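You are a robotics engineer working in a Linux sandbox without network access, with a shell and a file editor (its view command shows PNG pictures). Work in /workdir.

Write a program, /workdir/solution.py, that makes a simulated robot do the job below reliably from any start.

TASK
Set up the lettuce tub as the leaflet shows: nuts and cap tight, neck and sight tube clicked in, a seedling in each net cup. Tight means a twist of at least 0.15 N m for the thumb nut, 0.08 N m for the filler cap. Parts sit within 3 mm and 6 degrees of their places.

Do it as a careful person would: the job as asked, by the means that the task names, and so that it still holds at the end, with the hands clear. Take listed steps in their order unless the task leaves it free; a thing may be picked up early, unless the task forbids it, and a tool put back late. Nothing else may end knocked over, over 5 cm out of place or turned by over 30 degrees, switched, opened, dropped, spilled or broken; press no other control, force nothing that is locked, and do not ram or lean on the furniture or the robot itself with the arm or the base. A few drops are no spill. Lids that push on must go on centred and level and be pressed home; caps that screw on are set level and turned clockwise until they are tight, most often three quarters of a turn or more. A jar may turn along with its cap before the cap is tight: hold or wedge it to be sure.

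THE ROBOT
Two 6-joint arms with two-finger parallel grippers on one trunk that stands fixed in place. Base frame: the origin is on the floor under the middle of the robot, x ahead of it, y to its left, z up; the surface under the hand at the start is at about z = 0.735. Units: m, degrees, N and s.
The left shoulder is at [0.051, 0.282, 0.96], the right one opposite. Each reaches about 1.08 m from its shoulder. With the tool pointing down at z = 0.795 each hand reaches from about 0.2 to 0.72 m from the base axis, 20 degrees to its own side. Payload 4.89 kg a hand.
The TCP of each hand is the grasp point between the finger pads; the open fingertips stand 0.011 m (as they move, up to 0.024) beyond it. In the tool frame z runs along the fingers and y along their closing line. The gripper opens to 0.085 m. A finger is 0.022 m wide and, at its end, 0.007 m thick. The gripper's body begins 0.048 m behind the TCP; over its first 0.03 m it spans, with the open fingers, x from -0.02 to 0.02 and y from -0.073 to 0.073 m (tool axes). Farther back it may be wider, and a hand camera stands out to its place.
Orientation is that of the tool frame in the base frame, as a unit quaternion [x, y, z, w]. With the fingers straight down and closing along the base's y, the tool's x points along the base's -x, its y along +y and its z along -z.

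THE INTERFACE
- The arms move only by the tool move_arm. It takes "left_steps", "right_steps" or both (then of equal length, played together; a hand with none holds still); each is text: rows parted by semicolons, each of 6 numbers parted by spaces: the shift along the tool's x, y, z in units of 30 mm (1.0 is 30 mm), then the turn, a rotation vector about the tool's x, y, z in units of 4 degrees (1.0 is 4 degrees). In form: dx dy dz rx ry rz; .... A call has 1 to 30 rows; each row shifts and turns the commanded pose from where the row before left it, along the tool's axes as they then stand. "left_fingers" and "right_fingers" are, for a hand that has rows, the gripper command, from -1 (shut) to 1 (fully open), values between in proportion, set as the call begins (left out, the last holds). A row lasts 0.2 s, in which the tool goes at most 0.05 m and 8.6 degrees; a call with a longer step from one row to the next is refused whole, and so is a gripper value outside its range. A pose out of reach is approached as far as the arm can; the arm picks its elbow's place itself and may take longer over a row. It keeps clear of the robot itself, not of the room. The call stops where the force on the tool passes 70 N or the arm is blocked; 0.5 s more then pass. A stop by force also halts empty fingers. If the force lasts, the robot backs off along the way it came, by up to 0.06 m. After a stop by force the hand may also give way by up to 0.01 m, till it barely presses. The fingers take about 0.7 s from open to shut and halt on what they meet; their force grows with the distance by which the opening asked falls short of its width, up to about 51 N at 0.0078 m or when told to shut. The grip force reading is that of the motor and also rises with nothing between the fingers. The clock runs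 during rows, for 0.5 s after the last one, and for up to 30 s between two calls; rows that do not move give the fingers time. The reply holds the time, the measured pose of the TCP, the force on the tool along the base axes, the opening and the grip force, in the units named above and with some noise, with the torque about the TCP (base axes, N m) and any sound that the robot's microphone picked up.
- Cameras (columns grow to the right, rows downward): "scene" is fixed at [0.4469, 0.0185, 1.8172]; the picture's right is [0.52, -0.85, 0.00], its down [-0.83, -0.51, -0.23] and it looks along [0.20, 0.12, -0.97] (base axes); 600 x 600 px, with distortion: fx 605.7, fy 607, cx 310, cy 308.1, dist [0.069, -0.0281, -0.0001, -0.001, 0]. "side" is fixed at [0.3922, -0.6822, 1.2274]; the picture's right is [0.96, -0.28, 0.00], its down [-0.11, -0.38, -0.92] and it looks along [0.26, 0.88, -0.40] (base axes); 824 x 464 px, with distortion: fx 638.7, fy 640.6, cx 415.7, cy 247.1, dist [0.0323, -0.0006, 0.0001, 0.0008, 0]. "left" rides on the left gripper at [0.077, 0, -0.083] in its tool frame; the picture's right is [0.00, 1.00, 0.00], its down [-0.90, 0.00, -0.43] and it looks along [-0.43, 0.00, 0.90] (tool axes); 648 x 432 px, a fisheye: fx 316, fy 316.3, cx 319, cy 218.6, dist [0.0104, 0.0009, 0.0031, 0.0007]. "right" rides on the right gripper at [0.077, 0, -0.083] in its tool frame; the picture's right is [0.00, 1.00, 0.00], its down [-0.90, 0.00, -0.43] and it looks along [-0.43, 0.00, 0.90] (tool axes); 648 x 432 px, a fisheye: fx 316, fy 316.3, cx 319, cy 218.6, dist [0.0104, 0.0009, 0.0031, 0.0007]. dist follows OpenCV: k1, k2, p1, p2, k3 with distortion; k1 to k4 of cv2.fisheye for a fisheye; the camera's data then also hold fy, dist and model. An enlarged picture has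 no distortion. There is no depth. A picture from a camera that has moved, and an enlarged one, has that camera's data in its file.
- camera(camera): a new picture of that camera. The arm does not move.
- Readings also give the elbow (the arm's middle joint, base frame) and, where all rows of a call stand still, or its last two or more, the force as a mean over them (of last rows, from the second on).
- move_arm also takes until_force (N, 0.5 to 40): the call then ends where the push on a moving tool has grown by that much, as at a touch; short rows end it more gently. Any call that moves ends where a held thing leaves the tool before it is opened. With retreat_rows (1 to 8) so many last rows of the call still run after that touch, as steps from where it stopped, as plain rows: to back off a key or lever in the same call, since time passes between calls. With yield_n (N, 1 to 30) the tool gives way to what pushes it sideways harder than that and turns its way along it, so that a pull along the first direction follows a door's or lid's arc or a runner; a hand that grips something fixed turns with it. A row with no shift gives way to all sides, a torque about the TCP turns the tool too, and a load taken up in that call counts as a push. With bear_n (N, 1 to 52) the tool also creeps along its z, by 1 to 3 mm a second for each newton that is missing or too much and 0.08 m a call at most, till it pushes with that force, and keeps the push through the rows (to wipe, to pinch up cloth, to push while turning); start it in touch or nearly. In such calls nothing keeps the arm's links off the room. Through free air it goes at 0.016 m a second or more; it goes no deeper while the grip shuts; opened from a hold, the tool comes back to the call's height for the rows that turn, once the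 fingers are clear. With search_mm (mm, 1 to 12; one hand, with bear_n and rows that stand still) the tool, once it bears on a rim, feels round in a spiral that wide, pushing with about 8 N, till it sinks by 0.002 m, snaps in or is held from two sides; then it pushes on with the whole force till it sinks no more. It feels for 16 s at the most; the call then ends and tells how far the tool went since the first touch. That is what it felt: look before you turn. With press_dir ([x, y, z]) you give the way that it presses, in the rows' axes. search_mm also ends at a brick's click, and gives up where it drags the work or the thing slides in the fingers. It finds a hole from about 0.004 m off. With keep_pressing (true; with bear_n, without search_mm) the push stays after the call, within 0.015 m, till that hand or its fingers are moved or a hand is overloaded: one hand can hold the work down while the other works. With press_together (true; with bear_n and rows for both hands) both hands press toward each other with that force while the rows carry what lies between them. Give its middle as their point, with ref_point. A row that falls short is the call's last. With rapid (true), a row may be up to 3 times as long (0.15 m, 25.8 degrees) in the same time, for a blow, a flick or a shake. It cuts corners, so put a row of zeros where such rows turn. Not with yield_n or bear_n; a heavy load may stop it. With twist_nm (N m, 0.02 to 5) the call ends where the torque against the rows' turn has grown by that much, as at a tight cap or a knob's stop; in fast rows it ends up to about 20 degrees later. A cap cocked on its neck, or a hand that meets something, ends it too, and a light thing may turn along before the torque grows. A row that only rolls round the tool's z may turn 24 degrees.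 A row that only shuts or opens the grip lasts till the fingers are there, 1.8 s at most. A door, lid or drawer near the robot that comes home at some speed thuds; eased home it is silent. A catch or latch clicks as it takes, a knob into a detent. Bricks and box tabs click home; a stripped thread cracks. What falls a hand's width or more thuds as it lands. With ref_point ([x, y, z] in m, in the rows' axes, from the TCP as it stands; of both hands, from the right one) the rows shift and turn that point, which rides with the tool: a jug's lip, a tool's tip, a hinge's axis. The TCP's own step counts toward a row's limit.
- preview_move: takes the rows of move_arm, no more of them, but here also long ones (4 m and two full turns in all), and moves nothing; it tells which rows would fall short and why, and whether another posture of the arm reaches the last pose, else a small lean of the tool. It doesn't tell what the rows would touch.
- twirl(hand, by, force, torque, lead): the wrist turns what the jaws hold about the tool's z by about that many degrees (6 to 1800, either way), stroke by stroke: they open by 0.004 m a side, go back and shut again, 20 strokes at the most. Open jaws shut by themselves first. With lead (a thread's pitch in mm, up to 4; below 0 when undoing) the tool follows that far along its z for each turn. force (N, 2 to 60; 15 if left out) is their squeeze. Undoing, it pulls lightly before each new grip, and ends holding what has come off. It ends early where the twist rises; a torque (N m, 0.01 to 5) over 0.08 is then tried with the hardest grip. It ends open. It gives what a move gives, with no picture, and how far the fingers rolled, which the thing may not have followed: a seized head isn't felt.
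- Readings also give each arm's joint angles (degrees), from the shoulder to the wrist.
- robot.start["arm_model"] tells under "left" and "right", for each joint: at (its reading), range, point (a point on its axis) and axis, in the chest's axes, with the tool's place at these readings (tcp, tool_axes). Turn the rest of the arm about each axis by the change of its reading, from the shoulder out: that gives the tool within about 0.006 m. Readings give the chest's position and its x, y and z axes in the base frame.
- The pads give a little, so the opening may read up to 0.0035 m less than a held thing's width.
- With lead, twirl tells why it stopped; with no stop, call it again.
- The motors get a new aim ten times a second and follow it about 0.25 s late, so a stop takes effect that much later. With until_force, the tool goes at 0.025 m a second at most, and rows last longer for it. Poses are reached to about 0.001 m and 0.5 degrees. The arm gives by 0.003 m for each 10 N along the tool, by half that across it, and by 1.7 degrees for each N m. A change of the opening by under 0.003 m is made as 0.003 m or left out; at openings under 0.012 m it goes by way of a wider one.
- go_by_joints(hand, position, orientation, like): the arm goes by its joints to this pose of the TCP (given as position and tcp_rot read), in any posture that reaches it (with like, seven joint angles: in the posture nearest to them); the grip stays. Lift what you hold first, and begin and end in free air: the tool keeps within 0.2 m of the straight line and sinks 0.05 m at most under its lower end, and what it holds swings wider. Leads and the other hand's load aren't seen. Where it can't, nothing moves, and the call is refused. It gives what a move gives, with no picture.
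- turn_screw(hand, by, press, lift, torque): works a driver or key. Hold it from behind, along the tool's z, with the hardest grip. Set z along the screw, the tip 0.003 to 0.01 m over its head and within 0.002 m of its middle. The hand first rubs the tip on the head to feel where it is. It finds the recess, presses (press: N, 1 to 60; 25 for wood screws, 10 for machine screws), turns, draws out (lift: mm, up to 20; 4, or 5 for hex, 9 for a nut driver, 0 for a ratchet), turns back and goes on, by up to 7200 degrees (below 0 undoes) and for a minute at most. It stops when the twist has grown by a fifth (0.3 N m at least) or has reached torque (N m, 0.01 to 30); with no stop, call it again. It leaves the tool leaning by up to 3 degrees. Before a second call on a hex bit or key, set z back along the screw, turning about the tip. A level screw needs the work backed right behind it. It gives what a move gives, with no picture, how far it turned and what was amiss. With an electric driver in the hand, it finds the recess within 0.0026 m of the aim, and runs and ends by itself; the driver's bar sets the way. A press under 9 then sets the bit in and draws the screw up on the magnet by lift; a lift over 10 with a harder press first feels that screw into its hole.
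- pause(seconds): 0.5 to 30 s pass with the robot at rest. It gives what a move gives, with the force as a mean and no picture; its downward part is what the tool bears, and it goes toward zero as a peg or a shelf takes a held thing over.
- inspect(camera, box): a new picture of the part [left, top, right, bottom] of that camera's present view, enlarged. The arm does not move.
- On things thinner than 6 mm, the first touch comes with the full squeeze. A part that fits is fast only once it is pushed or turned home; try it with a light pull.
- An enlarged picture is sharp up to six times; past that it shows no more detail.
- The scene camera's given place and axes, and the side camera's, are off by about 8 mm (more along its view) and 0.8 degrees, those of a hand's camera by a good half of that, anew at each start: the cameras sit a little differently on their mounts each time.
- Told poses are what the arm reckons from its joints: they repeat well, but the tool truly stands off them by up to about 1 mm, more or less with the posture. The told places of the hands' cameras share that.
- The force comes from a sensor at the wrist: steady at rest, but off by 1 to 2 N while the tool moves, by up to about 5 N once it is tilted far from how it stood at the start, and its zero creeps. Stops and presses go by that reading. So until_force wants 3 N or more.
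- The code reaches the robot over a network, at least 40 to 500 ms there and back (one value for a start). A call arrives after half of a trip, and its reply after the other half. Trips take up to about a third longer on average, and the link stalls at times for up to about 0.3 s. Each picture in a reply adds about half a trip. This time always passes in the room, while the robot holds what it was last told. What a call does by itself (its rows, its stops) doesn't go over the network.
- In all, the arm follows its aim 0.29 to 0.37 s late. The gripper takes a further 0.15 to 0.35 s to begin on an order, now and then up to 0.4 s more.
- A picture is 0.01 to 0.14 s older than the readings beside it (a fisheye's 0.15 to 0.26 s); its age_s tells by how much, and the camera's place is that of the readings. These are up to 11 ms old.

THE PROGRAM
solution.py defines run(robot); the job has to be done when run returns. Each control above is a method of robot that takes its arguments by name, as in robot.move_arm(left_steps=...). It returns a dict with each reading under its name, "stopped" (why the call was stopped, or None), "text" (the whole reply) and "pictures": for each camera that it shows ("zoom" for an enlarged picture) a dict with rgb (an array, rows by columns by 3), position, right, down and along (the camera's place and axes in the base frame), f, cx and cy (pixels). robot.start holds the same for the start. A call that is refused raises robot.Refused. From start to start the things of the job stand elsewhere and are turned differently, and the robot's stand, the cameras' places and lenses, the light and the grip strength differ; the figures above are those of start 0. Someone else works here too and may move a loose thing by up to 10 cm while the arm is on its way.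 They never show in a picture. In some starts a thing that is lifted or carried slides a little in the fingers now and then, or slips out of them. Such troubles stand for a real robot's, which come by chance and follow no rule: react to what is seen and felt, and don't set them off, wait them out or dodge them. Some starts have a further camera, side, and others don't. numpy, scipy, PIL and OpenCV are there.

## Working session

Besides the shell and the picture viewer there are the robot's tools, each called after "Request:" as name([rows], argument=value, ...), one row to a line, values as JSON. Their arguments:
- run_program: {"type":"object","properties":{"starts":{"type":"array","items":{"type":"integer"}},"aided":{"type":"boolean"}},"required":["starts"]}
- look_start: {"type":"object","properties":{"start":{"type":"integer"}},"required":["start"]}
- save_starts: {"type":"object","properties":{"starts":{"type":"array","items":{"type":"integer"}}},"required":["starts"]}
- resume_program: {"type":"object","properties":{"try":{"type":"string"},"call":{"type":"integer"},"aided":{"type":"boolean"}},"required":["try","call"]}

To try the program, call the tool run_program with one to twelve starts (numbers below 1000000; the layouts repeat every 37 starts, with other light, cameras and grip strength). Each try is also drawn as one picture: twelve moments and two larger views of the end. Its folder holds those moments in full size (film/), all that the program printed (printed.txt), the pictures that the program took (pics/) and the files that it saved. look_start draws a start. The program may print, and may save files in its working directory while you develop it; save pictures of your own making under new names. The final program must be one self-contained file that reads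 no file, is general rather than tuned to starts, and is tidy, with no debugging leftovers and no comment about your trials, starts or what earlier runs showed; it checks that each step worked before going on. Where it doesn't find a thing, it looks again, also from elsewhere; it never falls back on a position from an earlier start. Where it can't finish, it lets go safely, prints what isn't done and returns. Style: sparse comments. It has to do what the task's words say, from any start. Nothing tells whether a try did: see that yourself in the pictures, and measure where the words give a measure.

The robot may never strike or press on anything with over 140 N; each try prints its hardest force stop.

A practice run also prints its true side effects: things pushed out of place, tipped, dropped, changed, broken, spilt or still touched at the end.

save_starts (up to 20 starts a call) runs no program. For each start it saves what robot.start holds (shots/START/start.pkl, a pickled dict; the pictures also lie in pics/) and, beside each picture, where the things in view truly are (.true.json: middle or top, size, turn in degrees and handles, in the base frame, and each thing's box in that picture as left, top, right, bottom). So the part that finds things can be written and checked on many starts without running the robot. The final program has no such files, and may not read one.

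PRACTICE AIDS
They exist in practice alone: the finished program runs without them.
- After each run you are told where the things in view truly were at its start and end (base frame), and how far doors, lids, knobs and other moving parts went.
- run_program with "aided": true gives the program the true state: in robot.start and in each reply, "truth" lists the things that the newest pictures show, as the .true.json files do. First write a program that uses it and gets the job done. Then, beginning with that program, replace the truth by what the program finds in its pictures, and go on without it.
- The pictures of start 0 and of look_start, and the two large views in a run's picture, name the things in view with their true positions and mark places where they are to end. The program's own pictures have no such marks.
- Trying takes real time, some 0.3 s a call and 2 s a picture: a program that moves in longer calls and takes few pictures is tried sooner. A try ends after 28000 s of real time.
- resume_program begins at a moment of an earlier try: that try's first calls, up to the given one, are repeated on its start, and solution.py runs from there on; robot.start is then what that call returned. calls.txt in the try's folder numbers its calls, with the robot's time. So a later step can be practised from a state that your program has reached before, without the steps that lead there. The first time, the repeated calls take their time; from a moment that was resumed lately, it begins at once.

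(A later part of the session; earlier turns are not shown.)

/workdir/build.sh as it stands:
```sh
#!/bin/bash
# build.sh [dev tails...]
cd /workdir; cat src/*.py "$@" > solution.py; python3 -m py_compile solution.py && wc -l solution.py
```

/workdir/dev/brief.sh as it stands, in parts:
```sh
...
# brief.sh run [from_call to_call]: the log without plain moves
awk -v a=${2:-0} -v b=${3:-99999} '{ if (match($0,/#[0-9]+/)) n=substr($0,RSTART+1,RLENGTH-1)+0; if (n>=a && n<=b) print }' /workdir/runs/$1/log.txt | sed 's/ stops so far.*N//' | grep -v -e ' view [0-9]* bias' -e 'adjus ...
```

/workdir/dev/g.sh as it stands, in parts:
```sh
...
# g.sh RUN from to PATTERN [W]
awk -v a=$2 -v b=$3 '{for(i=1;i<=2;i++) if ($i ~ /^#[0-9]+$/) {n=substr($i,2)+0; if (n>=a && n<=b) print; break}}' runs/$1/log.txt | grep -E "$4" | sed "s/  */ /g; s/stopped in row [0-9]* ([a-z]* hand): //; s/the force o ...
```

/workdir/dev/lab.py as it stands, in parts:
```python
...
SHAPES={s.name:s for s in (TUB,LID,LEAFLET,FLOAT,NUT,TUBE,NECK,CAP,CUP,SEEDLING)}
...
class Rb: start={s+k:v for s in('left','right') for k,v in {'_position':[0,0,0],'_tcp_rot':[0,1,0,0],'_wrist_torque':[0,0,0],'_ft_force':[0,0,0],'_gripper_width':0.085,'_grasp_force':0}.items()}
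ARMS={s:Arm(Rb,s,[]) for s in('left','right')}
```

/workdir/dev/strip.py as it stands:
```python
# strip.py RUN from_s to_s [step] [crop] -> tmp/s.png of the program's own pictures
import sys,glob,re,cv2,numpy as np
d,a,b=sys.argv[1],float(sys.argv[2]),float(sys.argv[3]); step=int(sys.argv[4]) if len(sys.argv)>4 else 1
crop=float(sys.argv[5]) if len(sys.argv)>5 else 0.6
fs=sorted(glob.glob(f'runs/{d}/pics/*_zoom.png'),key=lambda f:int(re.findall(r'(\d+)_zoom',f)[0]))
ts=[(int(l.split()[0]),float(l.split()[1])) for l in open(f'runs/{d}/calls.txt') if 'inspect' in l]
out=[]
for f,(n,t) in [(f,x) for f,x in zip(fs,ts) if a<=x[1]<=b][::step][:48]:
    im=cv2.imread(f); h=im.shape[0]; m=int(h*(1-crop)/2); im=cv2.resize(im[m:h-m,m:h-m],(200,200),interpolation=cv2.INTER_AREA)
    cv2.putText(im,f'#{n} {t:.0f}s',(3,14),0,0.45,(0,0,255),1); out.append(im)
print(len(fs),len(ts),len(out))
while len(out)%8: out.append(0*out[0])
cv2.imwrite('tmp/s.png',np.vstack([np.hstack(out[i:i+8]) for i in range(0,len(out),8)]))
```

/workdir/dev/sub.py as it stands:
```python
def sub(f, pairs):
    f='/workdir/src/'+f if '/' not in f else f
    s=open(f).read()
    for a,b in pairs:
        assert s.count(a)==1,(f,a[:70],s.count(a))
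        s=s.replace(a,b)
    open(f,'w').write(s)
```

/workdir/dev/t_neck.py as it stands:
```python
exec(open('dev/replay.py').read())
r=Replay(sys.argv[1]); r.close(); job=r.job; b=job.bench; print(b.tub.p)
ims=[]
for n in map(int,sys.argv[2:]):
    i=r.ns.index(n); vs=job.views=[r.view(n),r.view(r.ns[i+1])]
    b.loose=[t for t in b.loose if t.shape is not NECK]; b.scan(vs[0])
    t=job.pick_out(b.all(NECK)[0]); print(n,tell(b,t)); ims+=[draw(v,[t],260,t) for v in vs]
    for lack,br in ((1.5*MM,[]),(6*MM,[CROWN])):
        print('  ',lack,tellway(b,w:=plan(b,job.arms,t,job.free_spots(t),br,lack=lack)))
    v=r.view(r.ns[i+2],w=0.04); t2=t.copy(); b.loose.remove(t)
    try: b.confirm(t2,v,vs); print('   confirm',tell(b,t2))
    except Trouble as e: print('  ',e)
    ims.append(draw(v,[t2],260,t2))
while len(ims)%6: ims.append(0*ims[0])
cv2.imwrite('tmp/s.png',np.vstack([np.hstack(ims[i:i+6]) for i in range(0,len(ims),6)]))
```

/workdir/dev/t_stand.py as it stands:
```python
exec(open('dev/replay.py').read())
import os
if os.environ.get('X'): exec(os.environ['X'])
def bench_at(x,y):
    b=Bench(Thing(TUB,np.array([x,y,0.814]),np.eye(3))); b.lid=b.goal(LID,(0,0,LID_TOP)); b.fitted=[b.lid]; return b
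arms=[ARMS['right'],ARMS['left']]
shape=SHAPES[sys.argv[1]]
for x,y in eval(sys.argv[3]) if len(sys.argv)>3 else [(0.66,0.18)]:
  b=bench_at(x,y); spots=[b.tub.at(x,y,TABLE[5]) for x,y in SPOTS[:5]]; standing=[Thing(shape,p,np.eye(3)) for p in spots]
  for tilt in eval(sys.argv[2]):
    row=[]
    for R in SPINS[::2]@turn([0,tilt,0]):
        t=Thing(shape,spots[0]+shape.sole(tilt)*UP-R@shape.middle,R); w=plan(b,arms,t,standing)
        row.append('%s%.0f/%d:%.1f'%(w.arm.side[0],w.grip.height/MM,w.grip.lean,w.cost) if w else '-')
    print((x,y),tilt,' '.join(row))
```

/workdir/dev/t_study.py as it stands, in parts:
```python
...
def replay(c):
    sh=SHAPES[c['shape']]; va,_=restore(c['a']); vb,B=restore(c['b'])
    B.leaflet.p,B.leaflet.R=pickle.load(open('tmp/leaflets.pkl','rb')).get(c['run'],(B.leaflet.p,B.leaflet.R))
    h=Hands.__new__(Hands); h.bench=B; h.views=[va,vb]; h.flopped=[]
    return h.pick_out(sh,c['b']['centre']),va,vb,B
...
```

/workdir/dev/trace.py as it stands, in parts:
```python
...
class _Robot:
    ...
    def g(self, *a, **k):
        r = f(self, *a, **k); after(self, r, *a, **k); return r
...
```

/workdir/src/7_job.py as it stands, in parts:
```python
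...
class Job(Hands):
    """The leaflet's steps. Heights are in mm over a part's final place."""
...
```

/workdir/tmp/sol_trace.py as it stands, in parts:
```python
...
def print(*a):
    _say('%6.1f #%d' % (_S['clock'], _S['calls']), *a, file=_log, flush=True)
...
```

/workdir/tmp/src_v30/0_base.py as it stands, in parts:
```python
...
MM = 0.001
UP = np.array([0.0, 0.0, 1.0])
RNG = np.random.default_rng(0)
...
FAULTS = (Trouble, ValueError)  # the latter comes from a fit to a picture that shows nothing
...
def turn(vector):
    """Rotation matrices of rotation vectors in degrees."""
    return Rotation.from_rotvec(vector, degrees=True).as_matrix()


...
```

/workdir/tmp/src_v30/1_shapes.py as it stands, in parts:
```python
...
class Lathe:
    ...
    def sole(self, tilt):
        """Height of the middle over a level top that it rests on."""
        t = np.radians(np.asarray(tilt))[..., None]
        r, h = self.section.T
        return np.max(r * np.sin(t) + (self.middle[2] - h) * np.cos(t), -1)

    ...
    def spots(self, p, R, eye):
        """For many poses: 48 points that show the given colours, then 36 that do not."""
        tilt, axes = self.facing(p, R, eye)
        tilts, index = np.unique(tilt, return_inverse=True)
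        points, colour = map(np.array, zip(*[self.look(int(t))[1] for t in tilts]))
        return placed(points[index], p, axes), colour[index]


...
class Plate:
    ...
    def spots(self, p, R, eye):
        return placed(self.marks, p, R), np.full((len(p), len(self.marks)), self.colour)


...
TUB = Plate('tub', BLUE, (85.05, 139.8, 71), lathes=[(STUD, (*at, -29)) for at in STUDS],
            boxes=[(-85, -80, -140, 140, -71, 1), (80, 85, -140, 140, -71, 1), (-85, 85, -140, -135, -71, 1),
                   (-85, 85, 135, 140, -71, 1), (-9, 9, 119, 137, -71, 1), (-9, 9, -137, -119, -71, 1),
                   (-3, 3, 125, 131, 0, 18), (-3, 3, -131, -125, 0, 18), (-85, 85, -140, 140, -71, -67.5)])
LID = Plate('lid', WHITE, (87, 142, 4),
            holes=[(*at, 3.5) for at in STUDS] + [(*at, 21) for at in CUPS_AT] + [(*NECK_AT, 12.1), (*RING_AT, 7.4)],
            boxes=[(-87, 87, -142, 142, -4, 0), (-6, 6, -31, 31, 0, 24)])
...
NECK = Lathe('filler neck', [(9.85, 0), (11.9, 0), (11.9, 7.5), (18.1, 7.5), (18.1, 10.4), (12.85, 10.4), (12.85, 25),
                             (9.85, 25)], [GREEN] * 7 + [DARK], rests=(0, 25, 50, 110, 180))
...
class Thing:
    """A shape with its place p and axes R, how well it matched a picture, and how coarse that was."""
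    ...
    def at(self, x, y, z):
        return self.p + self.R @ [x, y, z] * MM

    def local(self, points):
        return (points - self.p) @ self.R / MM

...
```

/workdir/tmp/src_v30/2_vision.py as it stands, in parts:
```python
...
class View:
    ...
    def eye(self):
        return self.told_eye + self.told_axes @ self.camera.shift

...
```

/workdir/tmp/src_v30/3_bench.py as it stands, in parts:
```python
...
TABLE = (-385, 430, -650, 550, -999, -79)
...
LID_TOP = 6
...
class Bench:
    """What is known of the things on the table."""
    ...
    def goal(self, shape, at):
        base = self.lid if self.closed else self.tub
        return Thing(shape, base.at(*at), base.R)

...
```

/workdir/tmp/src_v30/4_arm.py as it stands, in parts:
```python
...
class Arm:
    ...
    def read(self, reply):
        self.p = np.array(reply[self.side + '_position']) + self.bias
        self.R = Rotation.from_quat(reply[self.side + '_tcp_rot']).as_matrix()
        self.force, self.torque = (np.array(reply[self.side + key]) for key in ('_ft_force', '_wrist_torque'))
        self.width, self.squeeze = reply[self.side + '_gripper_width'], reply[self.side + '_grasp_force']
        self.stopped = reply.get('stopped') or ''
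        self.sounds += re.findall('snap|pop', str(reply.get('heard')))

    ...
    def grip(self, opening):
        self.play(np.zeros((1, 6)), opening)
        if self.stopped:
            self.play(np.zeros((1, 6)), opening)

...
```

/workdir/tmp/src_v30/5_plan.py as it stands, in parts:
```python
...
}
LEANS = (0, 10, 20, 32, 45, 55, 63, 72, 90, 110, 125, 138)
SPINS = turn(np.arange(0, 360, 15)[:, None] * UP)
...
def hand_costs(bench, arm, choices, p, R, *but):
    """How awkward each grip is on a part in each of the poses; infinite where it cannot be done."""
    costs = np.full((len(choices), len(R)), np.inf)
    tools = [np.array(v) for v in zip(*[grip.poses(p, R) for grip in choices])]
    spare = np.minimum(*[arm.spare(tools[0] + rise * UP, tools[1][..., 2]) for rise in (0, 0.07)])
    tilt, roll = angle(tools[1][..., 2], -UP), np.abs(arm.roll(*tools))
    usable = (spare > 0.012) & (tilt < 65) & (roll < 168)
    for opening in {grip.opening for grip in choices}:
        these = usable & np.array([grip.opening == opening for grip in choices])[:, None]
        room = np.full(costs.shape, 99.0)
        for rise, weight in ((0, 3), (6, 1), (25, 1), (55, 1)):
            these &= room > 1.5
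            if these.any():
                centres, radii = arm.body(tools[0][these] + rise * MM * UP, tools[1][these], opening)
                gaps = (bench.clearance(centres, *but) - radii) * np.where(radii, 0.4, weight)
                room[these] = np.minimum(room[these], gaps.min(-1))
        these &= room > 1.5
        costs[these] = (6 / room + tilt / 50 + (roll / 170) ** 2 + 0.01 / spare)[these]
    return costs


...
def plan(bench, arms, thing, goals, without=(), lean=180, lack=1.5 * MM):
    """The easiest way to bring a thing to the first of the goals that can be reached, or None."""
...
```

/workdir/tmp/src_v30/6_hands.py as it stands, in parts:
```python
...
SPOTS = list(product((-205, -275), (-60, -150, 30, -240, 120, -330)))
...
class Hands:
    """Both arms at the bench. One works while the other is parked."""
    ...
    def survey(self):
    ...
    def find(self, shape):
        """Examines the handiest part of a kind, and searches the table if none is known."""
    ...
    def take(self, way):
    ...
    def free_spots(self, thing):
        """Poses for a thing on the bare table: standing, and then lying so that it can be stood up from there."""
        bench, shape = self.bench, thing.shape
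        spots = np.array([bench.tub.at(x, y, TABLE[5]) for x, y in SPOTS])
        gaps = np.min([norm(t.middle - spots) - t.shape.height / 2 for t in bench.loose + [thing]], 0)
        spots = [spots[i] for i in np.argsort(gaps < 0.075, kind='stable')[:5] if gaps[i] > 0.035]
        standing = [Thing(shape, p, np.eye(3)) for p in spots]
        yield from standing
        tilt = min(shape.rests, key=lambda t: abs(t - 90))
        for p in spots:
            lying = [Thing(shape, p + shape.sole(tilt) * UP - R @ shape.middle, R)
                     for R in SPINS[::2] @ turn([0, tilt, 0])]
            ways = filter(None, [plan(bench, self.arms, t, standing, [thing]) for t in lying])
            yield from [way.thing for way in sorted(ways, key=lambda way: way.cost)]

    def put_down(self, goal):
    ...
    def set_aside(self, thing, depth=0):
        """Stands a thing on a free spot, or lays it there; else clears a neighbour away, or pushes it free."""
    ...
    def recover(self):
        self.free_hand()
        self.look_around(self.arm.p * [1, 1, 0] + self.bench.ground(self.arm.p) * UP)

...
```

```bash
cd /workdir && python3 dev/t_neck.py 046_start33 200 215 271; sed -n 204,212p runs/046_start33/calls.txt | tr '\n' ';'; python3 dev/strip.py 046_start33 860 1000 >/dev/null; cp tmp/s.png tmp/s2.png;  python3 dev/t_neck.py 046_start33 200 215 271 >/dev/null
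```

```text
[0.76 0.13 0.81]
200 filler neck @[ 194.5 -445.8  -62. ] tilt 48.3 az -66 s0.81
   0.0015 right h23.5 w26 open39 lean-20 lack0.0 cost3.74 tooltilt 41 -> filler neck @[-205.   -60.   -66.5] tilt 0.0 az 0 s0.00
   0.006 right h23.5 w26 open39 lean-20 lack0.0 cost3.78 tooltilt 36 -> filler neck @[-205.   -60.   -66.5] tilt 0.0 az 0 s0.00
   confirm filler neck @[ 194.7 -446.1  -62. ] tilt 47.9 az -66 s0.87
215 filler neck @[ 202.3 -442.2  -61.5] tilt 55.7 az -86 s0.83
   0.0015 right h23.5 w26 open32 lean-10 lack0.0 cost4.10 tooltilt 51 -> filler neck @[-205.   -60.   -66.5] tilt 0.0 az 0 s0.00
   0.006 right h23.5 w26 open32 lean-10 lack0.0 cost4.10 tooltilt 51 -> filler neck @[-205.   -60.   -66.5] tilt 0.0 az 0 s0.00
   confirm filler neck @[ 202.4 -442.1  -61.6] tilt 54.9 az -86 s0.66
271 filler neck @[ 203.4 -441.6  -61.6] tilt 55.4 az -102 s0.81
   0.0015 right h23.5 w26 open39 lean-10 lack0.0 cost3.77 tooltilt 47 -> filler neck @[-205.   -60.   -66.5] tilt 0.0 az 0 s0.00
   0.006 right h23.5 w26 open39 lean-10 lack0.0 cost3.77 tooltilt 47 -> filler neck @[-205.   -60.   -66.5] tilt 0.0 az 0 s0.00
   confirm filler neck @[ 203.4 -441.5  -61.6] tilt 55.0 az -102 s0.65
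204 699.2 s inspect;205 700.6 s move_arm;206 701.9 s move_arm;207 703.3 s move_arm;208 707.2 s move_arm;209 709.1 s move_arm;210 710.6 s move_arm;211 712.1 s move_arm;212 713.8 s move_arm;
```

View /workdir/tmp/s.png

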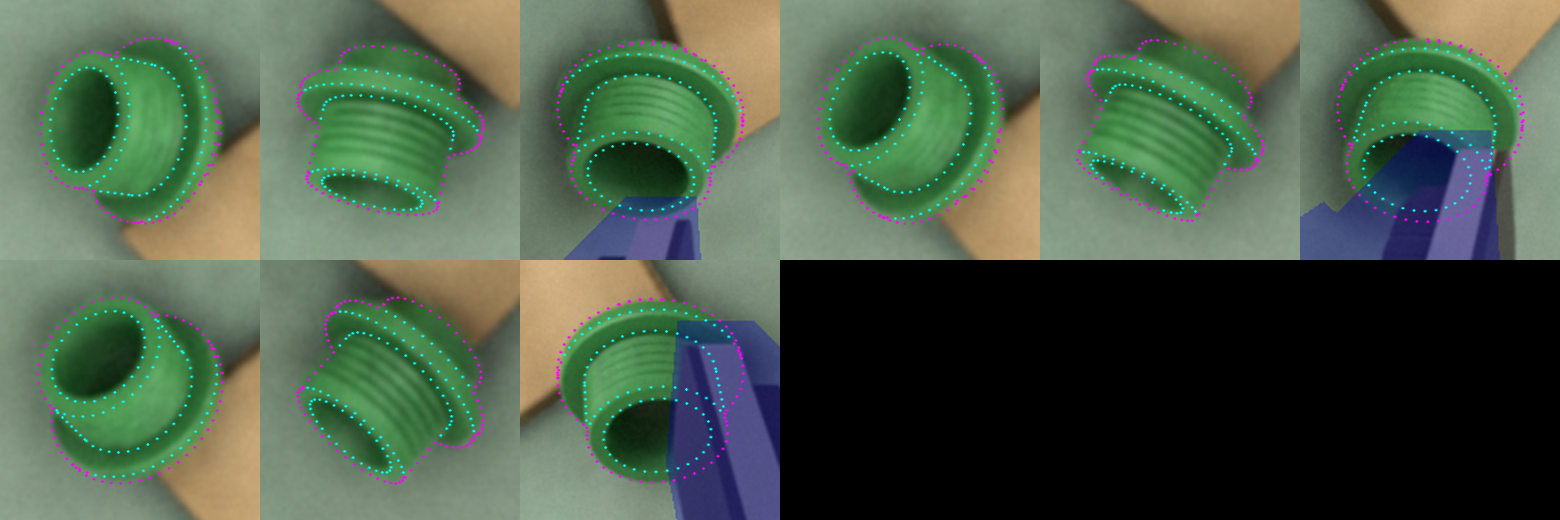

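View /workdir/tmp/s2.png

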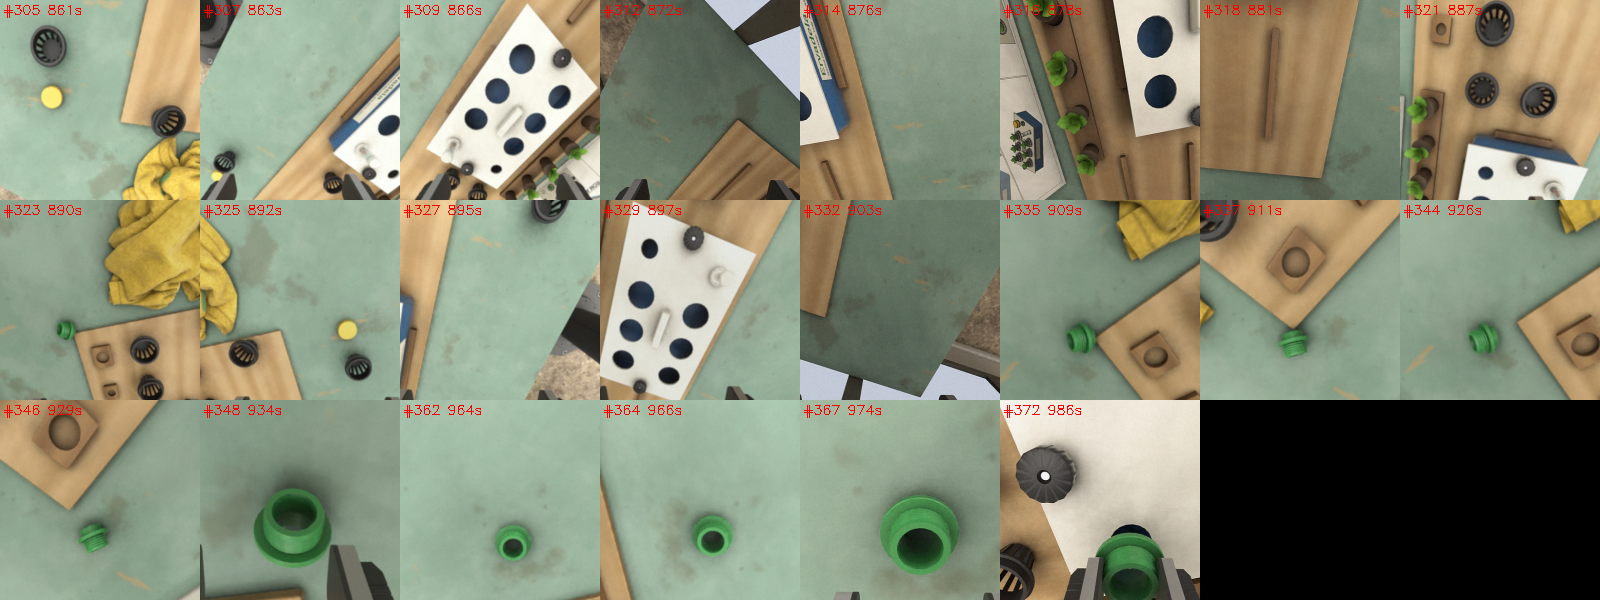

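```bash
cd /workdir && cat > dev/t_marg.py <<'E'
exec(open('dev/replay.py').read())
def bench_at(x,y):
    b=Bench(Thing(TUB,np.array([x,y,0.814]),np.eye(3))); b.lid=b.goal(LID,(0,0,LID_TOP)); b.fitted=[b.lid]; return b
arms=[ARMS['right'],ARMS['left']]
for shape in [SHAPES[n] for n in sys.argv[1:]]:
 for x,y in [(0.61,0.28),(0.66,0.08),(0.66,0.18),(0.76,0.13)]:
  b=bench_at(x,y); spots=[b.tub.at(x,y,TABLE[5]) for x,y in SPOTS[:5]]; standing=[Thing(shape,p,np.eye(3)) for p in spots]
  tilt=min(shape.rests,key=lambda t:abs(t-90))
  def mk(t,a,dz=0):
    R=SPINS[2*a]@turn([0,t,0]); return Thing(shape,spots[0]+(shape.sole(t)+dz*MM)*UP-R@shape.middle,R)
  ws=[plan(b,arms,mk(tilt,a),standing) for a in range(12)]
  if not any(ws): print(shape.name,(x,y),'none'); continue
  a=min(range(12),key=lambda i:ws[i].cost if ws[i] else 99)
  print(shape.name,(x,y),tilt,'azimuths ok',sum(map(bool,ws)),' '.join('%+d:%s'%(d,(w:=plan(b,arms,mk(tilt+d,a),standing)) and '%d/%.1f'%(w.grip.lean,w.cost)) for d in (-6,-3,0,3,6,8)),flush=True)
E
echo OLD; python3 dev/t_marg.py 'filler neck' 'filler cap' 'thumb nut' 'sight tube' 'net cup' 'seedling' 'float'
```

```text
OLD
filler neck (0.61, 0.28) 110 azimuths ok 5 -6:-45/6.0 -3:63/6.4 +0:63/7.3 +3:None +6:None +8:None
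filler neck (0.66, 0.08) 110 azimuths ok 8 -6:63/5.9 -3:63/6.2 +0:63/7.1 +3:None +6:None +8:None
filler neck (0.66, 0.18) 110 azimuths ok 7 -6:-45/5.8 -3:63/6.3 +0:63/7.1 +3:None +6:None +8:None
filler neck (0.76, 0.13) 110 azimuths ok 8 -6:63/5.9 -3:63/6.2 +0:63/7.0 +3:None +6:None +8:None
filler cap (0.61, 0.28) 90 azimuths ok 6 -6:-32/4.8 -3:-32/4.9 +0:-32/5.0 +3:-32/5.3 +6:-32/5.8 +8:-45/6.9
filler cap (0.66, 0.08) 90 azimuths ok 9 -6:-32/4.5 -3:-32/4.6 +0:-32/4.7 +3:-32/5.0 +6:-32/5.6 +8:-45/6.7
filler cap (0.66, 0.18) 90 azimuths ok 9 -6:-32/4.6 -3:-32/4.7 +0:-32/4.8 +3:-32/5.1 +6:-32/5.7 +8:-45/6.7
filler cap (0.76, 0.13) 90 azimuths ok 9 -6:-32/4.5 -3:-32/4.6 +0:-32/4.7 +3:-32/5.0 +6:-32/5.6 +8:-45/6.7
thumb nut (0.61, 0.28) 90 azimuths ok 8 -6:-32/4.9 -3:-32/5.0 +0:-32/5.2 +3:-32/5.7 +6:-45/6.3 +8:-45/6.4
thumb nut (0.66, 0.08) 90 azimuths ok 9 -6:-32/4.7 -3:-32/4.8 +0:-32/5.0 +3:-32/5.5 +6:-45/6.2 +8:-45/6.2
thumb nut (0.66, 0.18) 90 azimuths ok 9 -6:-32/4.7 -3:-32/4.8 +0:-32/5.1 +3:-32/5.5 +6:-45/6.2 +8:-45/6.3
thumb nut (0.76, 0.13) 90 azimuths ok 9 -6:-32/4.6 -3:-32/4.7 +0:-32/5.0 +3:-32/5.5 +6:-45/6.1 +8:-45/6.2
sight tube (0.61, 0.28) 93 azimuths ok 6 -6:45/5.2 -3:55/5.7 +0:55/6.2 +3:63/6.0 +6:55/5.8 +8:-45/5.7
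sight tube (0.66, 0.08) 93 azimuths ok 9 -6:45/4.9 -3:55/5.5 +0:55/5.9 +3:63/5.7 +6:55/5.6 +8:63/5.6
sight tube (0.66, 0.18) 93 azimuths ok 9 -6:45/5.0 -3:55/5.6 +0:55/6.0 +3:63/5.8 +6:55/5.7 +8:-45/5.5
sight tube (0.76, 0.13) 93 azimuths ok 9 -6:45/4.9 -3:55/5.5 +0:55/6.0 +3:63/5.7 +6:63/5.6 +8:63/5.6
net cup (0.61, 0.28) 72 azimuths ok 12 -6:-10/3.3 -3:-10/3.3 +0:-10/3.5 +3:-20/4.1 +6:-20/4.1 +8:-20/4.2
net cup (0.66, 0.08) 72 azimuths ok 12 -6:-10/3.1 -3:-10/3.2 +0:-10/3.4 +3:-20/3.8 +6:-20/3.9 +8:-20/4.0
net cup (0.66, 0.18) 72 azimuths ok 12 -6:-10/3.2 -3:-10/3.2 +0:-10/3.5 +3:-20/3.9 +6:-20/4.0 +8:-20/4.1
net cup (0.76, 0.13) 72 azimuths ok 12 -6:-10/3.1 -3:-10/3.2 +0:-10/3.4 +3:-20/3.8 +6:-20/3.9 +8:-20/4.0
seedling (0.61, 0.28) 84 azimuths ok 12 -6:45/8.2 -3:45/8.3 +0:45/8.4 +3:45/8.6 +6:45/8.8 +8:55/8.9
seedling (0.66, 0.08) 84 azimuths ok 12 -6:45/7.9 -3:45/8.0 +0:45/8.1 +3:45/8.3 +6:45/8.5 +8:55/8.6
seedling (0.66, 0.18) 84 azimuths ok 12 -6:45/8.1 -3:45/8.2 +0:45/8.3 +3:45/8.4 +6:45/8.7 +8:55/8.7
seedling (0.76, 0.13) 84 azimuths ok 12 -6:45/8.0 -3:45/8.1 +0:45/8.2 +3:45/8.4 +6:45/8.6 +8:55/8.7
float (0.61, 0.28) 95 azimuths ok 8 -6:-32/5.1 -3:55/5.4 +0:55/5.7 +3:55/5.9 +6:55/6.3 +8:55/6.5
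float (0.66, 0.08) 95 azimuths ok 9 -6:-32/4.7 -3:-32/5.1 +0:-32/5.5 +3:-45/5.8 +6:-45/5.9 +8:-45/5.9
float (0.66, 0.18) 95 azimuths ok 9 -6:-32/4.9 -3:55/5.2 +0:55/5.6 +3:55/5.8 +6:55/6.1 +8:-45/6.3
float (0.76, 0.13) 95 azimuths ok 9 -6:55/4.9 -3:55/5.1 +0:55/5.5 +3:55/5.7 +6:55/6.0 +8:55/6.2
```

```bash
cd /workdir && python3 - <<'E'
exec(open('dev/sub.py').read())
sub('5_plan.py',[("LEANS = (0, 10, 20, 32, 45, 55, 63, 72,","LEANS = (0, 10, 20, 32, 45, 55, 63, 67, 72,"),("(tilt < 65)","(tilt < 68)")])
E
python3 dev/t_marg.py 'filler neck' 'filler cap' 'thumb nut' 'sight tube' 'float' | cut -c1-150; python3 dev/t_neck.py 046_start28 195 211 228 242 | grep -v -e confirm -e '0.006'; python3 dev/t_stand.py 'filler neck' 'range(108,119,2)'
```

```text
filler neck (0.61, 0.28) 110 azimuths ok 6 -6:-45/6.0 -3:63/6.4 +0:67/7.2 +3:67/7.8 +6:None +8:None
filler neck (0.66, 0.08) 110 azimuths ok 9 -6:63/5.9 -3:63/6.2 +0:67/6.9 +3:67/7.5 +6:None +8:None
filler neck (0.66, 0.18) 110 azimuths ok 9 -6:-45/5.8 -3:63/6.3 +0:67/7.0 +3:67/7.6 +6:None +8:None
filler neck (0.76, 0.13) 110 azimuths ok 9 -6:63/5.9 -3:63/6.2 +0:67/6.9 +3:67/7.5 +6:None +8:None
filler cap (0.61, 0.28) 90 azimuths ok 6 -6:-32/4.8 -3:-32/4.9 +0:-32/5.0 +3:-32/5.3 +6:-32/5.8 +8:-32/6.5
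filler cap (0.66, 0.08) 90 azimuths ok 9 -6:-32/4.5 -3:-32/4.6 +0:-32/4.7 +3:-32/5.0 +6:-32/5.5 +8:-32/6.1
filler cap (0.66, 0.18) 90 azimuths ok 9 -6:-32/4.6 -3:-32/4.7 +0:-32/4.8 +3:-32/5.1 +6:-32/5.5 +8:-32/6.2
filler cap (0.76, 0.13) 90 azimuths ok 9 -6:-32/4.5 -3:-32/4.6 +0:-32/4.7 +3:-32/5.0 +6:-32/5.4 +8:-32/6.1
thumb nut (0.61, 0.28) 90 azimuths ok 8 -6:-32/4.9 -3:-32/5.0 +0:-32/5.2 +3:-32/5.7 +6:-45/6.3 +8:-45/6.4
thumb nut (0.66, 0.08) 90 azimuths ok 9 -6:-32/4.7 -3:-32/4.8 +0:-32/5.0 +3:-32/5.5 +6:-45/6.2 +8:-45/6.2
thumb nut (0.66, 0.18) 90 azimuths ok 9 -6:-32/4.7 -3:-32/4.8 +0:-32/5.1 +3:-32/5.5 +6:-45/6.2 +8:-45/6.3
thumb nut (0.76, 0.13) 90 azimuths ok 9 -6:-32/4.6 -3:-32/4.7 +0:-32/5.0 +3:-32/5.5 +6:-45/6.1 +8:-45/6.2
sight tube (0.61, 0.28) 93 azimuths ok 8 -6:45/5.2 -3:55/5.7 +0:55/6.2 +3:63/6.0 +6:55/5.8 +8:-45/5.7
sight tube (0.66, 0.08) 93 azimuths ok 9 -6:45/4.9 -3:55/5.5 +0:55/5.9 +3:63/5.7 +6:55/5.6 +8:63/5.6
sight tube (0.66, 0.18) 93 azimuths ok 9 -6:45/5.0 -3:55/5.6 +0:55/6.0 +3:63/5.8 +6:55/5.7 +8:-45/5.5
sight tube (0.76, 0.13) 93 azimuths ok 9 -6:45/4.9 -3:55/5.5 +0:55/6.0 +3:63/5.7 +6:63/5.6 +8:63/5.6
float (0.61, 0.28) 95 azimuths ok 8 -6:-32/5.1 -3:55/5.4 +0:55/5.7 +3:55/5.9 +6:55/6.3 +8:55/6.5
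float (0.66, 0.08) 95 azimuths ok 9 -6:-32/4.7 -3:-32/5.1 +0:-32/5.5 +3:-45/5.8 +6:-45/5.9 +8:-45/5.9
float (0.66, 0.18) 95 azimuths ok 9 -6:-32/4.9 -3:55/5.2 +0:55/5.6 +3:55/5.8 +6:55/6.1 +8:-45/6.3
float (0.76, 0.13) 95 azimuths ok 9 -6:55/4.9 -3:55/5.1 +0:55/5.5 +3:55/5.7 +6:55/6.0 +8:55/6.2
[0.66 0.18 0.81]
195 filler neck @[ 241.1 -390.   -62.9] tilt 110.9 az -16 s0.90
   0.0015 right h9.0 w36 open49 lean110 lack0.0 cost6.06 tooltilt 1 -> filler neck @[-205.   -60.   -62.6] tilt 110.0 az -120 s0.00
211 filler neck @[-205.5  -60.6  -62.5] tilt 113.3 az -120 s0.83
   0.0015 left h23.5 w26 open39 lean67 lack0.0 cost8.14 tooltilt 46 -> filler neck @[-205.    30.   -66.5] tilt 0.0 az 0 s0.00
228 filler neck @[-204.8   29.1  -62.5] tilt 113.2 az -150 s0.89
   0.0015 right h23.5 w26 open39 lean67 lack0.0 cost7.82 tooltilt 46 -> filler neck @[-205.   -60.   -66.5] tilt 0.0 az 0 s0.00
242 filler neck @[-204.9  -60.2  -62.5] tilt 113.2 az -121 s0.81
   0.0015 left h23.5 w26 open39 lean67 lack0.0 cost8.10 tooltilt 46 -> filler neck @[-205.    30.   -66.5] tilt 0.0 az 0 s0.00
(0.66, 0.18) 108 - - l24/67:7.7 l24/-45:6.7 l24/63:6.8 l24/67:7.2 l24/63:6.6 r24/63:6.5 r24/63:6.5 r24/63:6.5 r9/-45:7.2 -
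(0.66, 0.18) 110 - - l24/67:8.1 l24/67:7.3 l24/67:7.3 l24/67:7.7 l24/67:7.1 r24/67:7.1 r24/67:7.0 r24/67:7.1 r9/-45:7.6 -
(0.66, 0.18) 112 - - l24/67:9.3 l24/67:7.7 l24/67:7.7 - l24/67:7.5 r24/67:7.4 r24/67:7.4 r24/67:7.4 r9/-45:8.7 -
(0.66, 0.18) 114 - - - l24/67:8.3 l24/67:8.4 - l24/67:8.2 r24/67:8.1 r24/67:8.0 r24/67:8.1 - -
(0.66, 0.18) 116 - - - - - - - - - - - -
(0.66, 0.18) 118 - - - - - - - - - - - -
```

```bash
cd /workdir && cp tmp/src_v30/5_plan.py src/5_plan.py && python3 - <<'E'
exec(open('dev/sub.py').read())
sub('6_hands.py',[("""        yield from standing
""","""        yield from standing
        if shape is NECK:  # it lies head down, and rights itself from a slant
            yield from [Thing(shape, p + 2 * MM * UP, R) for p in spots[:2] for R in SPINS[::2] @ turn([0, 10, 0])]
""")])
E
python3 dev/t_neck.py 046_start28 195 211 228 242 | grep -v -e confirm -e '0.006'
cat > dev/t_marg2.py <<'E'
exec(open('dev/replay.py').read())
class R_: start=Rb.start
job=Job(R_)
for x,y in [(0.61,0.28),(0.66,0.08),(0.76,0.13)]:
  b=job.bench=Bench(Thing(TUB,np.array([x,y,0.814]),np.eye(3))); b.lid=b.goal(LID,(0,0,LID_TOP)); b.fitted=[b.lid]
  for tilt in (110,113,116,119):
    row=[]; t0=time.time()
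    for R in SPINS[::2]@turn([0,tilt,0]):
        t=Thing(NECK,b.tub.at(*SPOTS[0],TABLE[5])+NECK.sole(tilt)*UP-R@NECK.middle,R); b.loose=[t]
        w=plan(b,job.arms,t,job.free_spots(t))
        row.append('%s%.0f/%d>%.0f'%(w.arm.side[0],w.grip.height/MM,w.grip.lean,w.goal.tilt) if w else '-')
    print((x,y),tilt,' '.join(row),'%.0fs'%(time.time()-t0),flush=True)
E
python3 dev/t_marg2.py
```

```text
[0.66 0.18 0.81]
195 filler neck @[ 241.1 -390.   -62.9] tilt 110.9 az -16 s0.90
   0.0015 right h9.0 w36 open49 lean110 lack0.0 cost6.06 tooltilt 1 -> filler neck @[-205.   -60.   -62.6] tilt 110.0 az -120 s0.00
211 filler neck @[-205.5  -60.6  -62.5] tilt 113.3 az -120 s0.92
   0.0015 left h23.5 w26 open39 lean-55 lack0.0 cost6.33 tooltilt 58 -> filler neck @[-203.1   31.1  -64.7] tilt 10.0 az 30 s0.00
228 filler neck @[-204.8   29.1  -62.5] tilt 113.2 az -151 s0.90
   0.0015 left h23.5 w26 open39 lean-55 lack0.0 cost6.84 tooltilt 58 -> filler neck @[-202.8  -60.   -64.7] tilt 10.0 az 0 s0.00
242 filler neck @[-204.9  -60.2  -62.5] tilt 113.2 az -121 s0.81
   0.0015 left h23.5 w26 open39 lean-55 lack0.0 cost6.32 tooltilt 58 -> filler neck @[-203.1   31.1  -64.7] tilt 10.0 az 30 s0.00
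(0.61, 0.28) 110 l9/-110>110 l9/-110>110 l24/-55>10 l24/63>0 l9/72>10 r9/110>110 l9/72>10 l24/63>0 r24/63>0 r24/63>0 r9/-45>0 r9/110>110 8s
(0.61, 0.28) 113 l9/-110>110 l9/-110>110 l9/-55>10 l24/-55>10 l9/72>10 r9/110>110 l9/72>10 l9/-55>10 l24/-55>10 l24/-55>10 l24/-55>10 r9/110>110 9s
(0.61, 0.28) 116 l9/-110>110 l9/-110>110 l9/-55>10 l24/-55>10 l9/72>10 l9/110>110 l9/72>10 l9/-55>10 l24/-55>10 l24/-55>10 l24/-55>10 r9/110>110 9s
(0.61, 0.28) 119 l9/-110>110 l9/-110>110 l24/-63>10 l24/-55>10 l9/72>10 l9/110>110 r9/110>110 l24/72>10 l24/-55>10 l24/-55>10 l9/-55>10 r9/110>110 10s
(0.66, 0.08) 110 r9/110>110 r9/-110>110 r24/-55>10 l24/63>0 l24/63>0 l24/63>0 r24/63>0 r24/63>0 r24/63>0 r24/63>0 r9/-45>0 r9/110>110 8s
(0.66, 0.08) 113 r9/110>110 r9/-110>110 r9/-55>10 r24/-55>10 l24/-55>10 r9/-55>10 r9/-55>10 l24/-55>10 l24/-55>10 r24/-55>10 r24/-55>10 r9/110>110 9s
(0.66, 0.08) 116 r9/-110>110 r9/-110>110 r9/-55>10 r24/-55>10 r9/-55>10 r9/-55>10 r9/-55>10 l24/-55>10 l9/-55>10 r24/-55>10 r24/-55>10 r9/110>110 9s
(0.66, 0.08) 119 r9/-110>110 r9/-110>110 r24/-63>10 r9/-55>10 l24/-63>10 l24/72>10 r24/-63>10 l9/-55>10 l9/-55>10 r9/-55>10 r9/-55>10 r9/110>110 9s
(0.76, 0.13) 110 r9/110>110 l9/-110>110 l24/-55>10 l24/63>0 l24/63>0 r24/63>0 r24/63>0 r24/63>0 r24/63>0 r24/63>0 r9/-45>0 r9/110>110 9s
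(0.76, 0.13) 113 r9/110>110 l9/-110>110 l9/-55>10 l24/-55>10 l24/-55>10 r24/-55>10 r24/-55>10 l24/-55>10 l24/-55>10 l24/-55>10 r24/-55>10 r9/110>110 10s
(0.76, 0.13) 116 l9/-110>110 l9/-110>110 l9/-55>10 l24/-55>10 r9/-55>10 r24/-55>10 r9/-55>10 l24/-55>10 l24/-55>10 l24/-55>10 r24/-55>10 r9/110>110 9s
(0.76, 0.13) 119 l9/-110>110 l9/-110>110 l24/-63>10 l9/-55>10 r24/-63>10 r9/-55>10 r24/-63>10 l9/-55>10 l9/-55>10 l9/-55>10 r9/-55>10 r9/110>110 8s
```

```bash
cd /workdir && cat > dev/x_neck.py <<'E'

# ======== experiment: lay the neck down, stand it up from a slant, over and over ========
_spots = Hands.free_spots
def _asm(self):
    self.survey(); b = self.bench
    for k in range(14):
        try:
            t = self.find(NECK)
            print('TRIAL neck tilt %.1f' % t.tilt, b.tub.local(t.middle).round(0))
            if t.tilt < 1:
                lying = [g for g in _spots(self, t) if g.tilt > 60]
                i = int(RNG.integers(12))
                way = plan(b, self.arms, t, lying[i:] + lying[:i])
            else:
                way = plan(b, self.arms, t, (g for g in _spots(self, t) if g.tilt > 1))
            if not way:
                print('TRIAL no way'); self.set_aside(t); continue
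            print('TRIAL plan', way.arm.side, way.grip.height / MM, way.grip.lean, 'to %.0f' % way.goal.tilt)
            self.take(way); self.put_down(way.goal)
        except FAULTS as e:
            print('TRIAL FAILED', e); self.recover()
Job.assemble = _asm
E
./build.sh dev/trace.py dev/x_neck.py
```

```text
1882 solution.py
```

Request:
run_program(starts=[28,33,27], aided=true)

```text
start 28: the program ran to its end; ended at 935 s after 468 calls; force stops 0; side effects: none; picture: runs/047_start28/film.png
truly, at the start (base frame, m): level float middle [0.58, -0.03, 0.792], turned -90.0 degrees; holed tub lid middle [0.705, 0.46, 0.77], turned 0.0 degrees; net cup middle [0.66, -0.035, 0.767], turned -90.0 degrees; lettuce seedling middle [0.83, 0.354, 0.786], turned -90.0 degrees; net cup middle [0.468, -0.063, 0.758], turned -149.0 degrees; lettuce seedling middle [0.831, 0.284, 0.786], turned -23.0 degrees; net cup middle [0.656, -0.124, 0.767], turned 91.0 degrees; lettuce seedling middle [0.79, 0.214, 0.786], turned -133.0 degrees; net cup middle [0.745, -0.035, 0.767], turned -90.0 degrees; lettuce seedling middle [0.83, 0.146, 0.786], turned 111.0 degrees; net cup middle [0.868, -0.145, 0.767], turned 172.0 degrees; lettuce seedling middle [0.829, 0.075, 0.786], turned 178.0 degrees; net cup middle [0.79, -0.203, 0.767], turned -82.0 degrees; lettuce seedling middle [0.829, 0.004, 0.786], turned -115.0 degrees; thumb nut middle [0.68, -0.195, 0.751], turned -135.0 degrees; thumb nut middle [0.614, -0.187, 0.751], turned 136.0 degrees
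truly, at the end (base frame, m): level float middle [0.58, -0.03, 0.792], turned -90.0 degrees; holed tub lid middle [0.705, 0.46, 0.77], turned 0.0 degrees; net cup middle [0.66, -0.035, 0.767], turned -90.0 degrees; lettuce seedling middle [0.83, 0.354, 0.786], turned -90.0 degrees; net cup middle [0.468, -0.063, 0.758], turned -149.0 degrees; lettuce seedling middle [0.831, 0.284, 0.786], turned -23.0 degrees; net cup middle [0.656, -0.124, 0.767], turned 91.0 degrees; lettuce seedling middle [0.79, 0.214, 0.786], turned -133.0 degrees; net cup middle [0.745, -0.035, 0.767], turned -90.0 degrees; lettuce seedling middle [0.83, 0.146, 0.786], turned 111.0 degrees; net cup middle [0.868, -0.145, 0.767], turned 172.0 degrees; lettuce seedling middle [0.829, 0.075, 0.786], turned 178.0 degrees; net cup middle [0.79, -0.203, 0.767], turned -82.0 degrees; lettuce seedling middle [0.829, 0.004, 0.786], turned -115.0 degrees; thumb nut middle [0.68, -0.195, 0.751], turned -135.0 degrees; thumb nut middle [0.614, -0.187, 0.751], turned 136.0 degrees

start 33: the program ran to its end; ended at 652 s after 258 calls; force stops 0; side effects: none; picture: runs/047_start33/film.png
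truly, at the start (base frame, m): level float middle [0.578, -0.093, 0.783], turned -132.0 degrees; holed tub lid middle [0.805, 0.41, 0.77], turned 0.0 degrees; net cup middle [0.76, -0.085, 0.767], turned -90.0 degrees; lettuce seedling middle [0.93, 0.304, 0.786], turned -90.0 degrees; net cup middle [0.508, -0.203, 0.758], turned -36.0 degrees; lettuce seedling middle [0.931, 0.234, 0.786], turned -23.0 degrees; net cup middle [0.707, -0.282, 0.767], turned 180.0 degrees; lettuce seedling middle [0.931, 0.166, 0.786], turned 44.0 degrees; net cup middle [0.845, -0.085, 0.767], turned -90.0 degrees; lettuce seedling middle [0.93, 0.096, 0.786], turned 111.0 degrees; net cup middle [0.845, -0.17, 0.767], turned -90.0 degrees; lettuce seedling middle [0.929, 0.025, 0.786], turned 178.0 degrees; net cup middle [0.845, -0.255, 0.767], turned -90.0 degrees; lettuce seedling middle [0.929, -0.046, 0.786], turned -115.0 degrees; thumb nut middle [0.766, -0.154, 0.751], turned 161.0 degrees; thumb nut middle [0.668, -0.198, 0.751], turned 110.0 degrees
truly, at the end (base frame, m): level float middle [0.578, -0.093, 0.783], turned -132.0 degrees; holed tub lid middle [0.805, 0.41, 0.77], turned 0.0 degrees; net cup middle [0.76, -0.085, 0.767], turned -90.0 degrees; lettuce seedling middle [0.93, 0.304, 0.786], turned -90.0 degrees; net cup middle [0.508, -0.203, 0.758], turned -36.0 degrees; lettuce seedling middle [0.931, 0.234, 0.786], turned -23.0 degrees; net cup middle [0.707, -0.282, 0.767], turned 180.0 degrees; lettuce seedling middle [0.931, 0.166, 0.786], turned 44.0 degrees; net cup middle [0.845, -0.085, 0.767], turned -90.0 degrees; lettuce seedling middle [0.93, 0.096, 0.786], turned 111.0 degrees; net cup middle [0.845, -0.17, 0.767], turned -90.0 degrees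; lettuce seedling middle [0.929, 0.025, 0.786], turned 178.0 degrees; net cup middle [0.845, -0.255, 0.767], turned -90.0 degrees; lettuce seedling middle [0.929, -0.046, 0.786], turned -115.0 degrees; thumb nut middle [0.766, -0.154, 0.751], turned 161.0 degrees; thumb nut middle [0.668, -0.198, 0.751], turned 110.0 degrees

start 27: the program ran to its end; ended at 626 s after 265 calls; force stops 0; side effects: none; picture: runs/047_start27/film.png
truly, at the start (base frame, m): level float middle [0.34, -0.034, 0.783], turned 136.0 degrees; holed tub lid middle [0.655, 0.46, 0.77], turned 0.0 degrees; net cup middle [0.539, -0.032, 0.767], turned 179.0 degrees; lettuce seedling middle [0.78, 0.354, 0.786], turned -90.0 degrees; net cup middle [0.61, -0.12, 0.767], turned -90.0 degrees; lettuce seedling middle [0.781, 0.284, 0.786], turned -23.0 degrees; net cup middle [0.61, -0.205, 0.767], turned -90.0 degrees; lettuce seedling middle [0.781, 0.216, 0.786], turned 44.0 degrees; net cup middle [0.625, -0.013, 0.767], turned 106.0 degrees; lettuce seedling middle [0.742, 0.144, 0.786], turned -128.0 degrees; net cup middle [0.695, -0.12, 0.767], turned -90.0 degrees; lettuce seedling middle [0.779, 0.075, 0.786], turned 178.0 degrees; net cup middle [0.695, -0.205, 0.767], turned -90.0 degrees; lettuce seedling middle [0.779, 0.004, 0.786], turned -115.0 degrees; thumb nut middle [0.55, -0.106, 0.751], turned -159.0 degrees; thumb nut middle [0.37, -0.184, 0.742], turned 39.0 degrees
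truly, at the end (base frame, m): level float middle [0.34, -0.034, 0.783], turned 136.0 degrees; holed tub lid middle [0.655, 0.46, 0.77], turned 0.0 degrees; net cup middle [0.539, -0.032, 0.767], turned 179.0 degrees; lettuce seedling middle [0.78, 0.354, 0.786], turned -90.0 degrees; net cup middle [0.61, -0.12, 0.767], turned -90.0 degrees; lettuce seedling middle [0.781, 0.284, 0.786], turned -23.0 degrees; net cup middle [0.61, -0.205, 0.767], turned -90.0 degrees; lettuce seedling middle [0.781, 0.216, 0.786], turned 44.0 degrees; net cup middle [0.625, -0.013, 0.767], turned 106.0 degrees; lettuce seedling middle [0.742, 0.144, 0.786], turned -128.0 degrees; net cup middle [0.695, -0.12, 0.767], turned -90.0 degrees; lettuce seedling middle [0.779, 0.075, 0.786], turned 178.0 degrees; net cup middle [0.695, -0.205, 0.767], turned -90.0 degrees; lettuce seedling middle [0.779, 0.004, 0.786], turned -115.0 degrees; thumb nut middle [0.55, -0.106, 0.751], turned -159.0 degrees; thumb nut middle [0.37, -0.184, 0.742], turned 39.0 degrees
```

```bash
cd /workdir && for s in 28 33 27; do echo "== $s"; grep TRIAL runs/047_start$s/log.txt | sed 's/.*TRIAL //; s/  */ /g; s/stopped in row [0-9]* ([a-z]* hand): //' | cut -c1-70 | tr '\n' '|' | sed 's/|neck/\nneck/g'; echo; done
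```

```text
== 28
neck tilt 108.8 [ 243. -388. -63.]|plan right 9.0 -110 to 110
neck tilt 104.4 [-203. -61. -62.]|plan left 9.0 -45 to 10|FAILED the grip missed the filler neck
neck tilt 105.7 [-203. -61. -62.]|plan left 9.0 -45 to 10|FAILED the grip missed the filler neck
neck tilt 105.8 [-203. -61. -63.]|plan left 23.5 63 to 10
neck tilt 0.0 [-204. 29. -66.]|plan left 23.5 63 to 110
neck tilt 110.5 [-202. 119. -63.]|plan left 23.5 -55 to 10
neck tilt 0.0 [-203. -60. -66.]|plan left 23.5 63 to 110
neck tilt 111.3 [-280. -149. -63.]|plan left 23.5 -55 to 10
neck tilt 0.0 [-203. -59. -66.]|plan left 23.5 63 to 110
neck tilt 110.0 [-202. 122. -63.]|plan left 23.5 -55 to 10
neck tilt 0.0 [-203. -60. -66.]|plan left 23.5 63 to 110
neck tilt 104.5 [-198. 118. -62.]|plan left 23.5 -45 to 10
neck tilt 0.0 [-204. -59. -66.]|plan left 23.5 63 to 110
neck tilt 106.4 [-200. 118. -63.]|plan left 23.5 -55 to 10|
== 33
neck tilt 36.0 [ 194. -443. -62.]|plan right 19.0 -10 to 10
neck tilt 0.0 [-205. -58. -66.]|plan left 23.5 63 to 110
neck tilt 106.8 [-202. 34. -63.]|plan left 23.5 -55 to 10
neck tilt 0.0 [-204. -60. -66.]|plan left 23.5 63 to 110
neck tilt 108.0 [-204. 24. -63.]|plan left 9.0 -45 to 10
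neck tilt 0.0 [-204. 120. -66.]|plan left 23.5 63 to 110
neck tilt 106.1 [-202. -61. -63.]|plan left 23.5 -55 to 10
neck tilt 0.0 [-204. 31. -66.]|plan left 23.5 63 to 110
neck tilt 107.7 [-202. -64. -63.]|plan left 23.5 -55 to 10
neck tilt 0.0 [-204. 30. -66.]|plan left 23.5 63 to 110
neck tilt 106.6 [-205. -66. -63.]|plan right 23.5 -55 to 10
neck tilt 0.0 [-204. 29. -66.]|plan left 23.5 63 to 110
neck tilt 105.8 [-203. -55. -63.]|plan left 23.5 -55 to 10
neck tilt 0.0 [-204. 119. -66.]|plan left 23.5 63 to 110|
== 27
neck tilt 0.0 [ 174. -413. -57.]|plan right 23.5 63 to 110
neck tilt 102.4 [-203. 121. -62.]|plan left 23.5 -45 to 10
neck tilt 0.0 [-205. -60. -67.]|plan right 23.5 63 to 110
neck tilt 107.5 [-280. 30. -63.]|plan left 9.0 -45 to 10
neck tilt 0.0 [-203. -59. -67.]|plan right 23.5 63 to 110
neck tilt 105.8 [-276. 30. -63.]|plan left 9.0 -45 to 10
neck tilt 0.0 [-204. -60. -67.]|plan left 23.5 63 to 110
neck tilt 107.3 [-206. 32. -63.]|plan left 23.5 -45 to 10
neck tilt 0.0 [-205. -60. -67.]|plan left 23.5 63 to 110
neck tilt 109.9 [-200. 119. -62.]|plan left 9.0 -45 to 10
neck tilt 0.0 [-202. -60. -67.]|plan left 23.5 63 to 110
neck tilt 113.7 [-201. 29. -62.]|plan left 23.5 -55 to 10
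neck tilt 0.0 [-202. -58. -67.]|plan left 23.5 63 to 110
neck tilt 113.8 [-202. 121. -62.]|plan left 23.5 -55 to 10|
```

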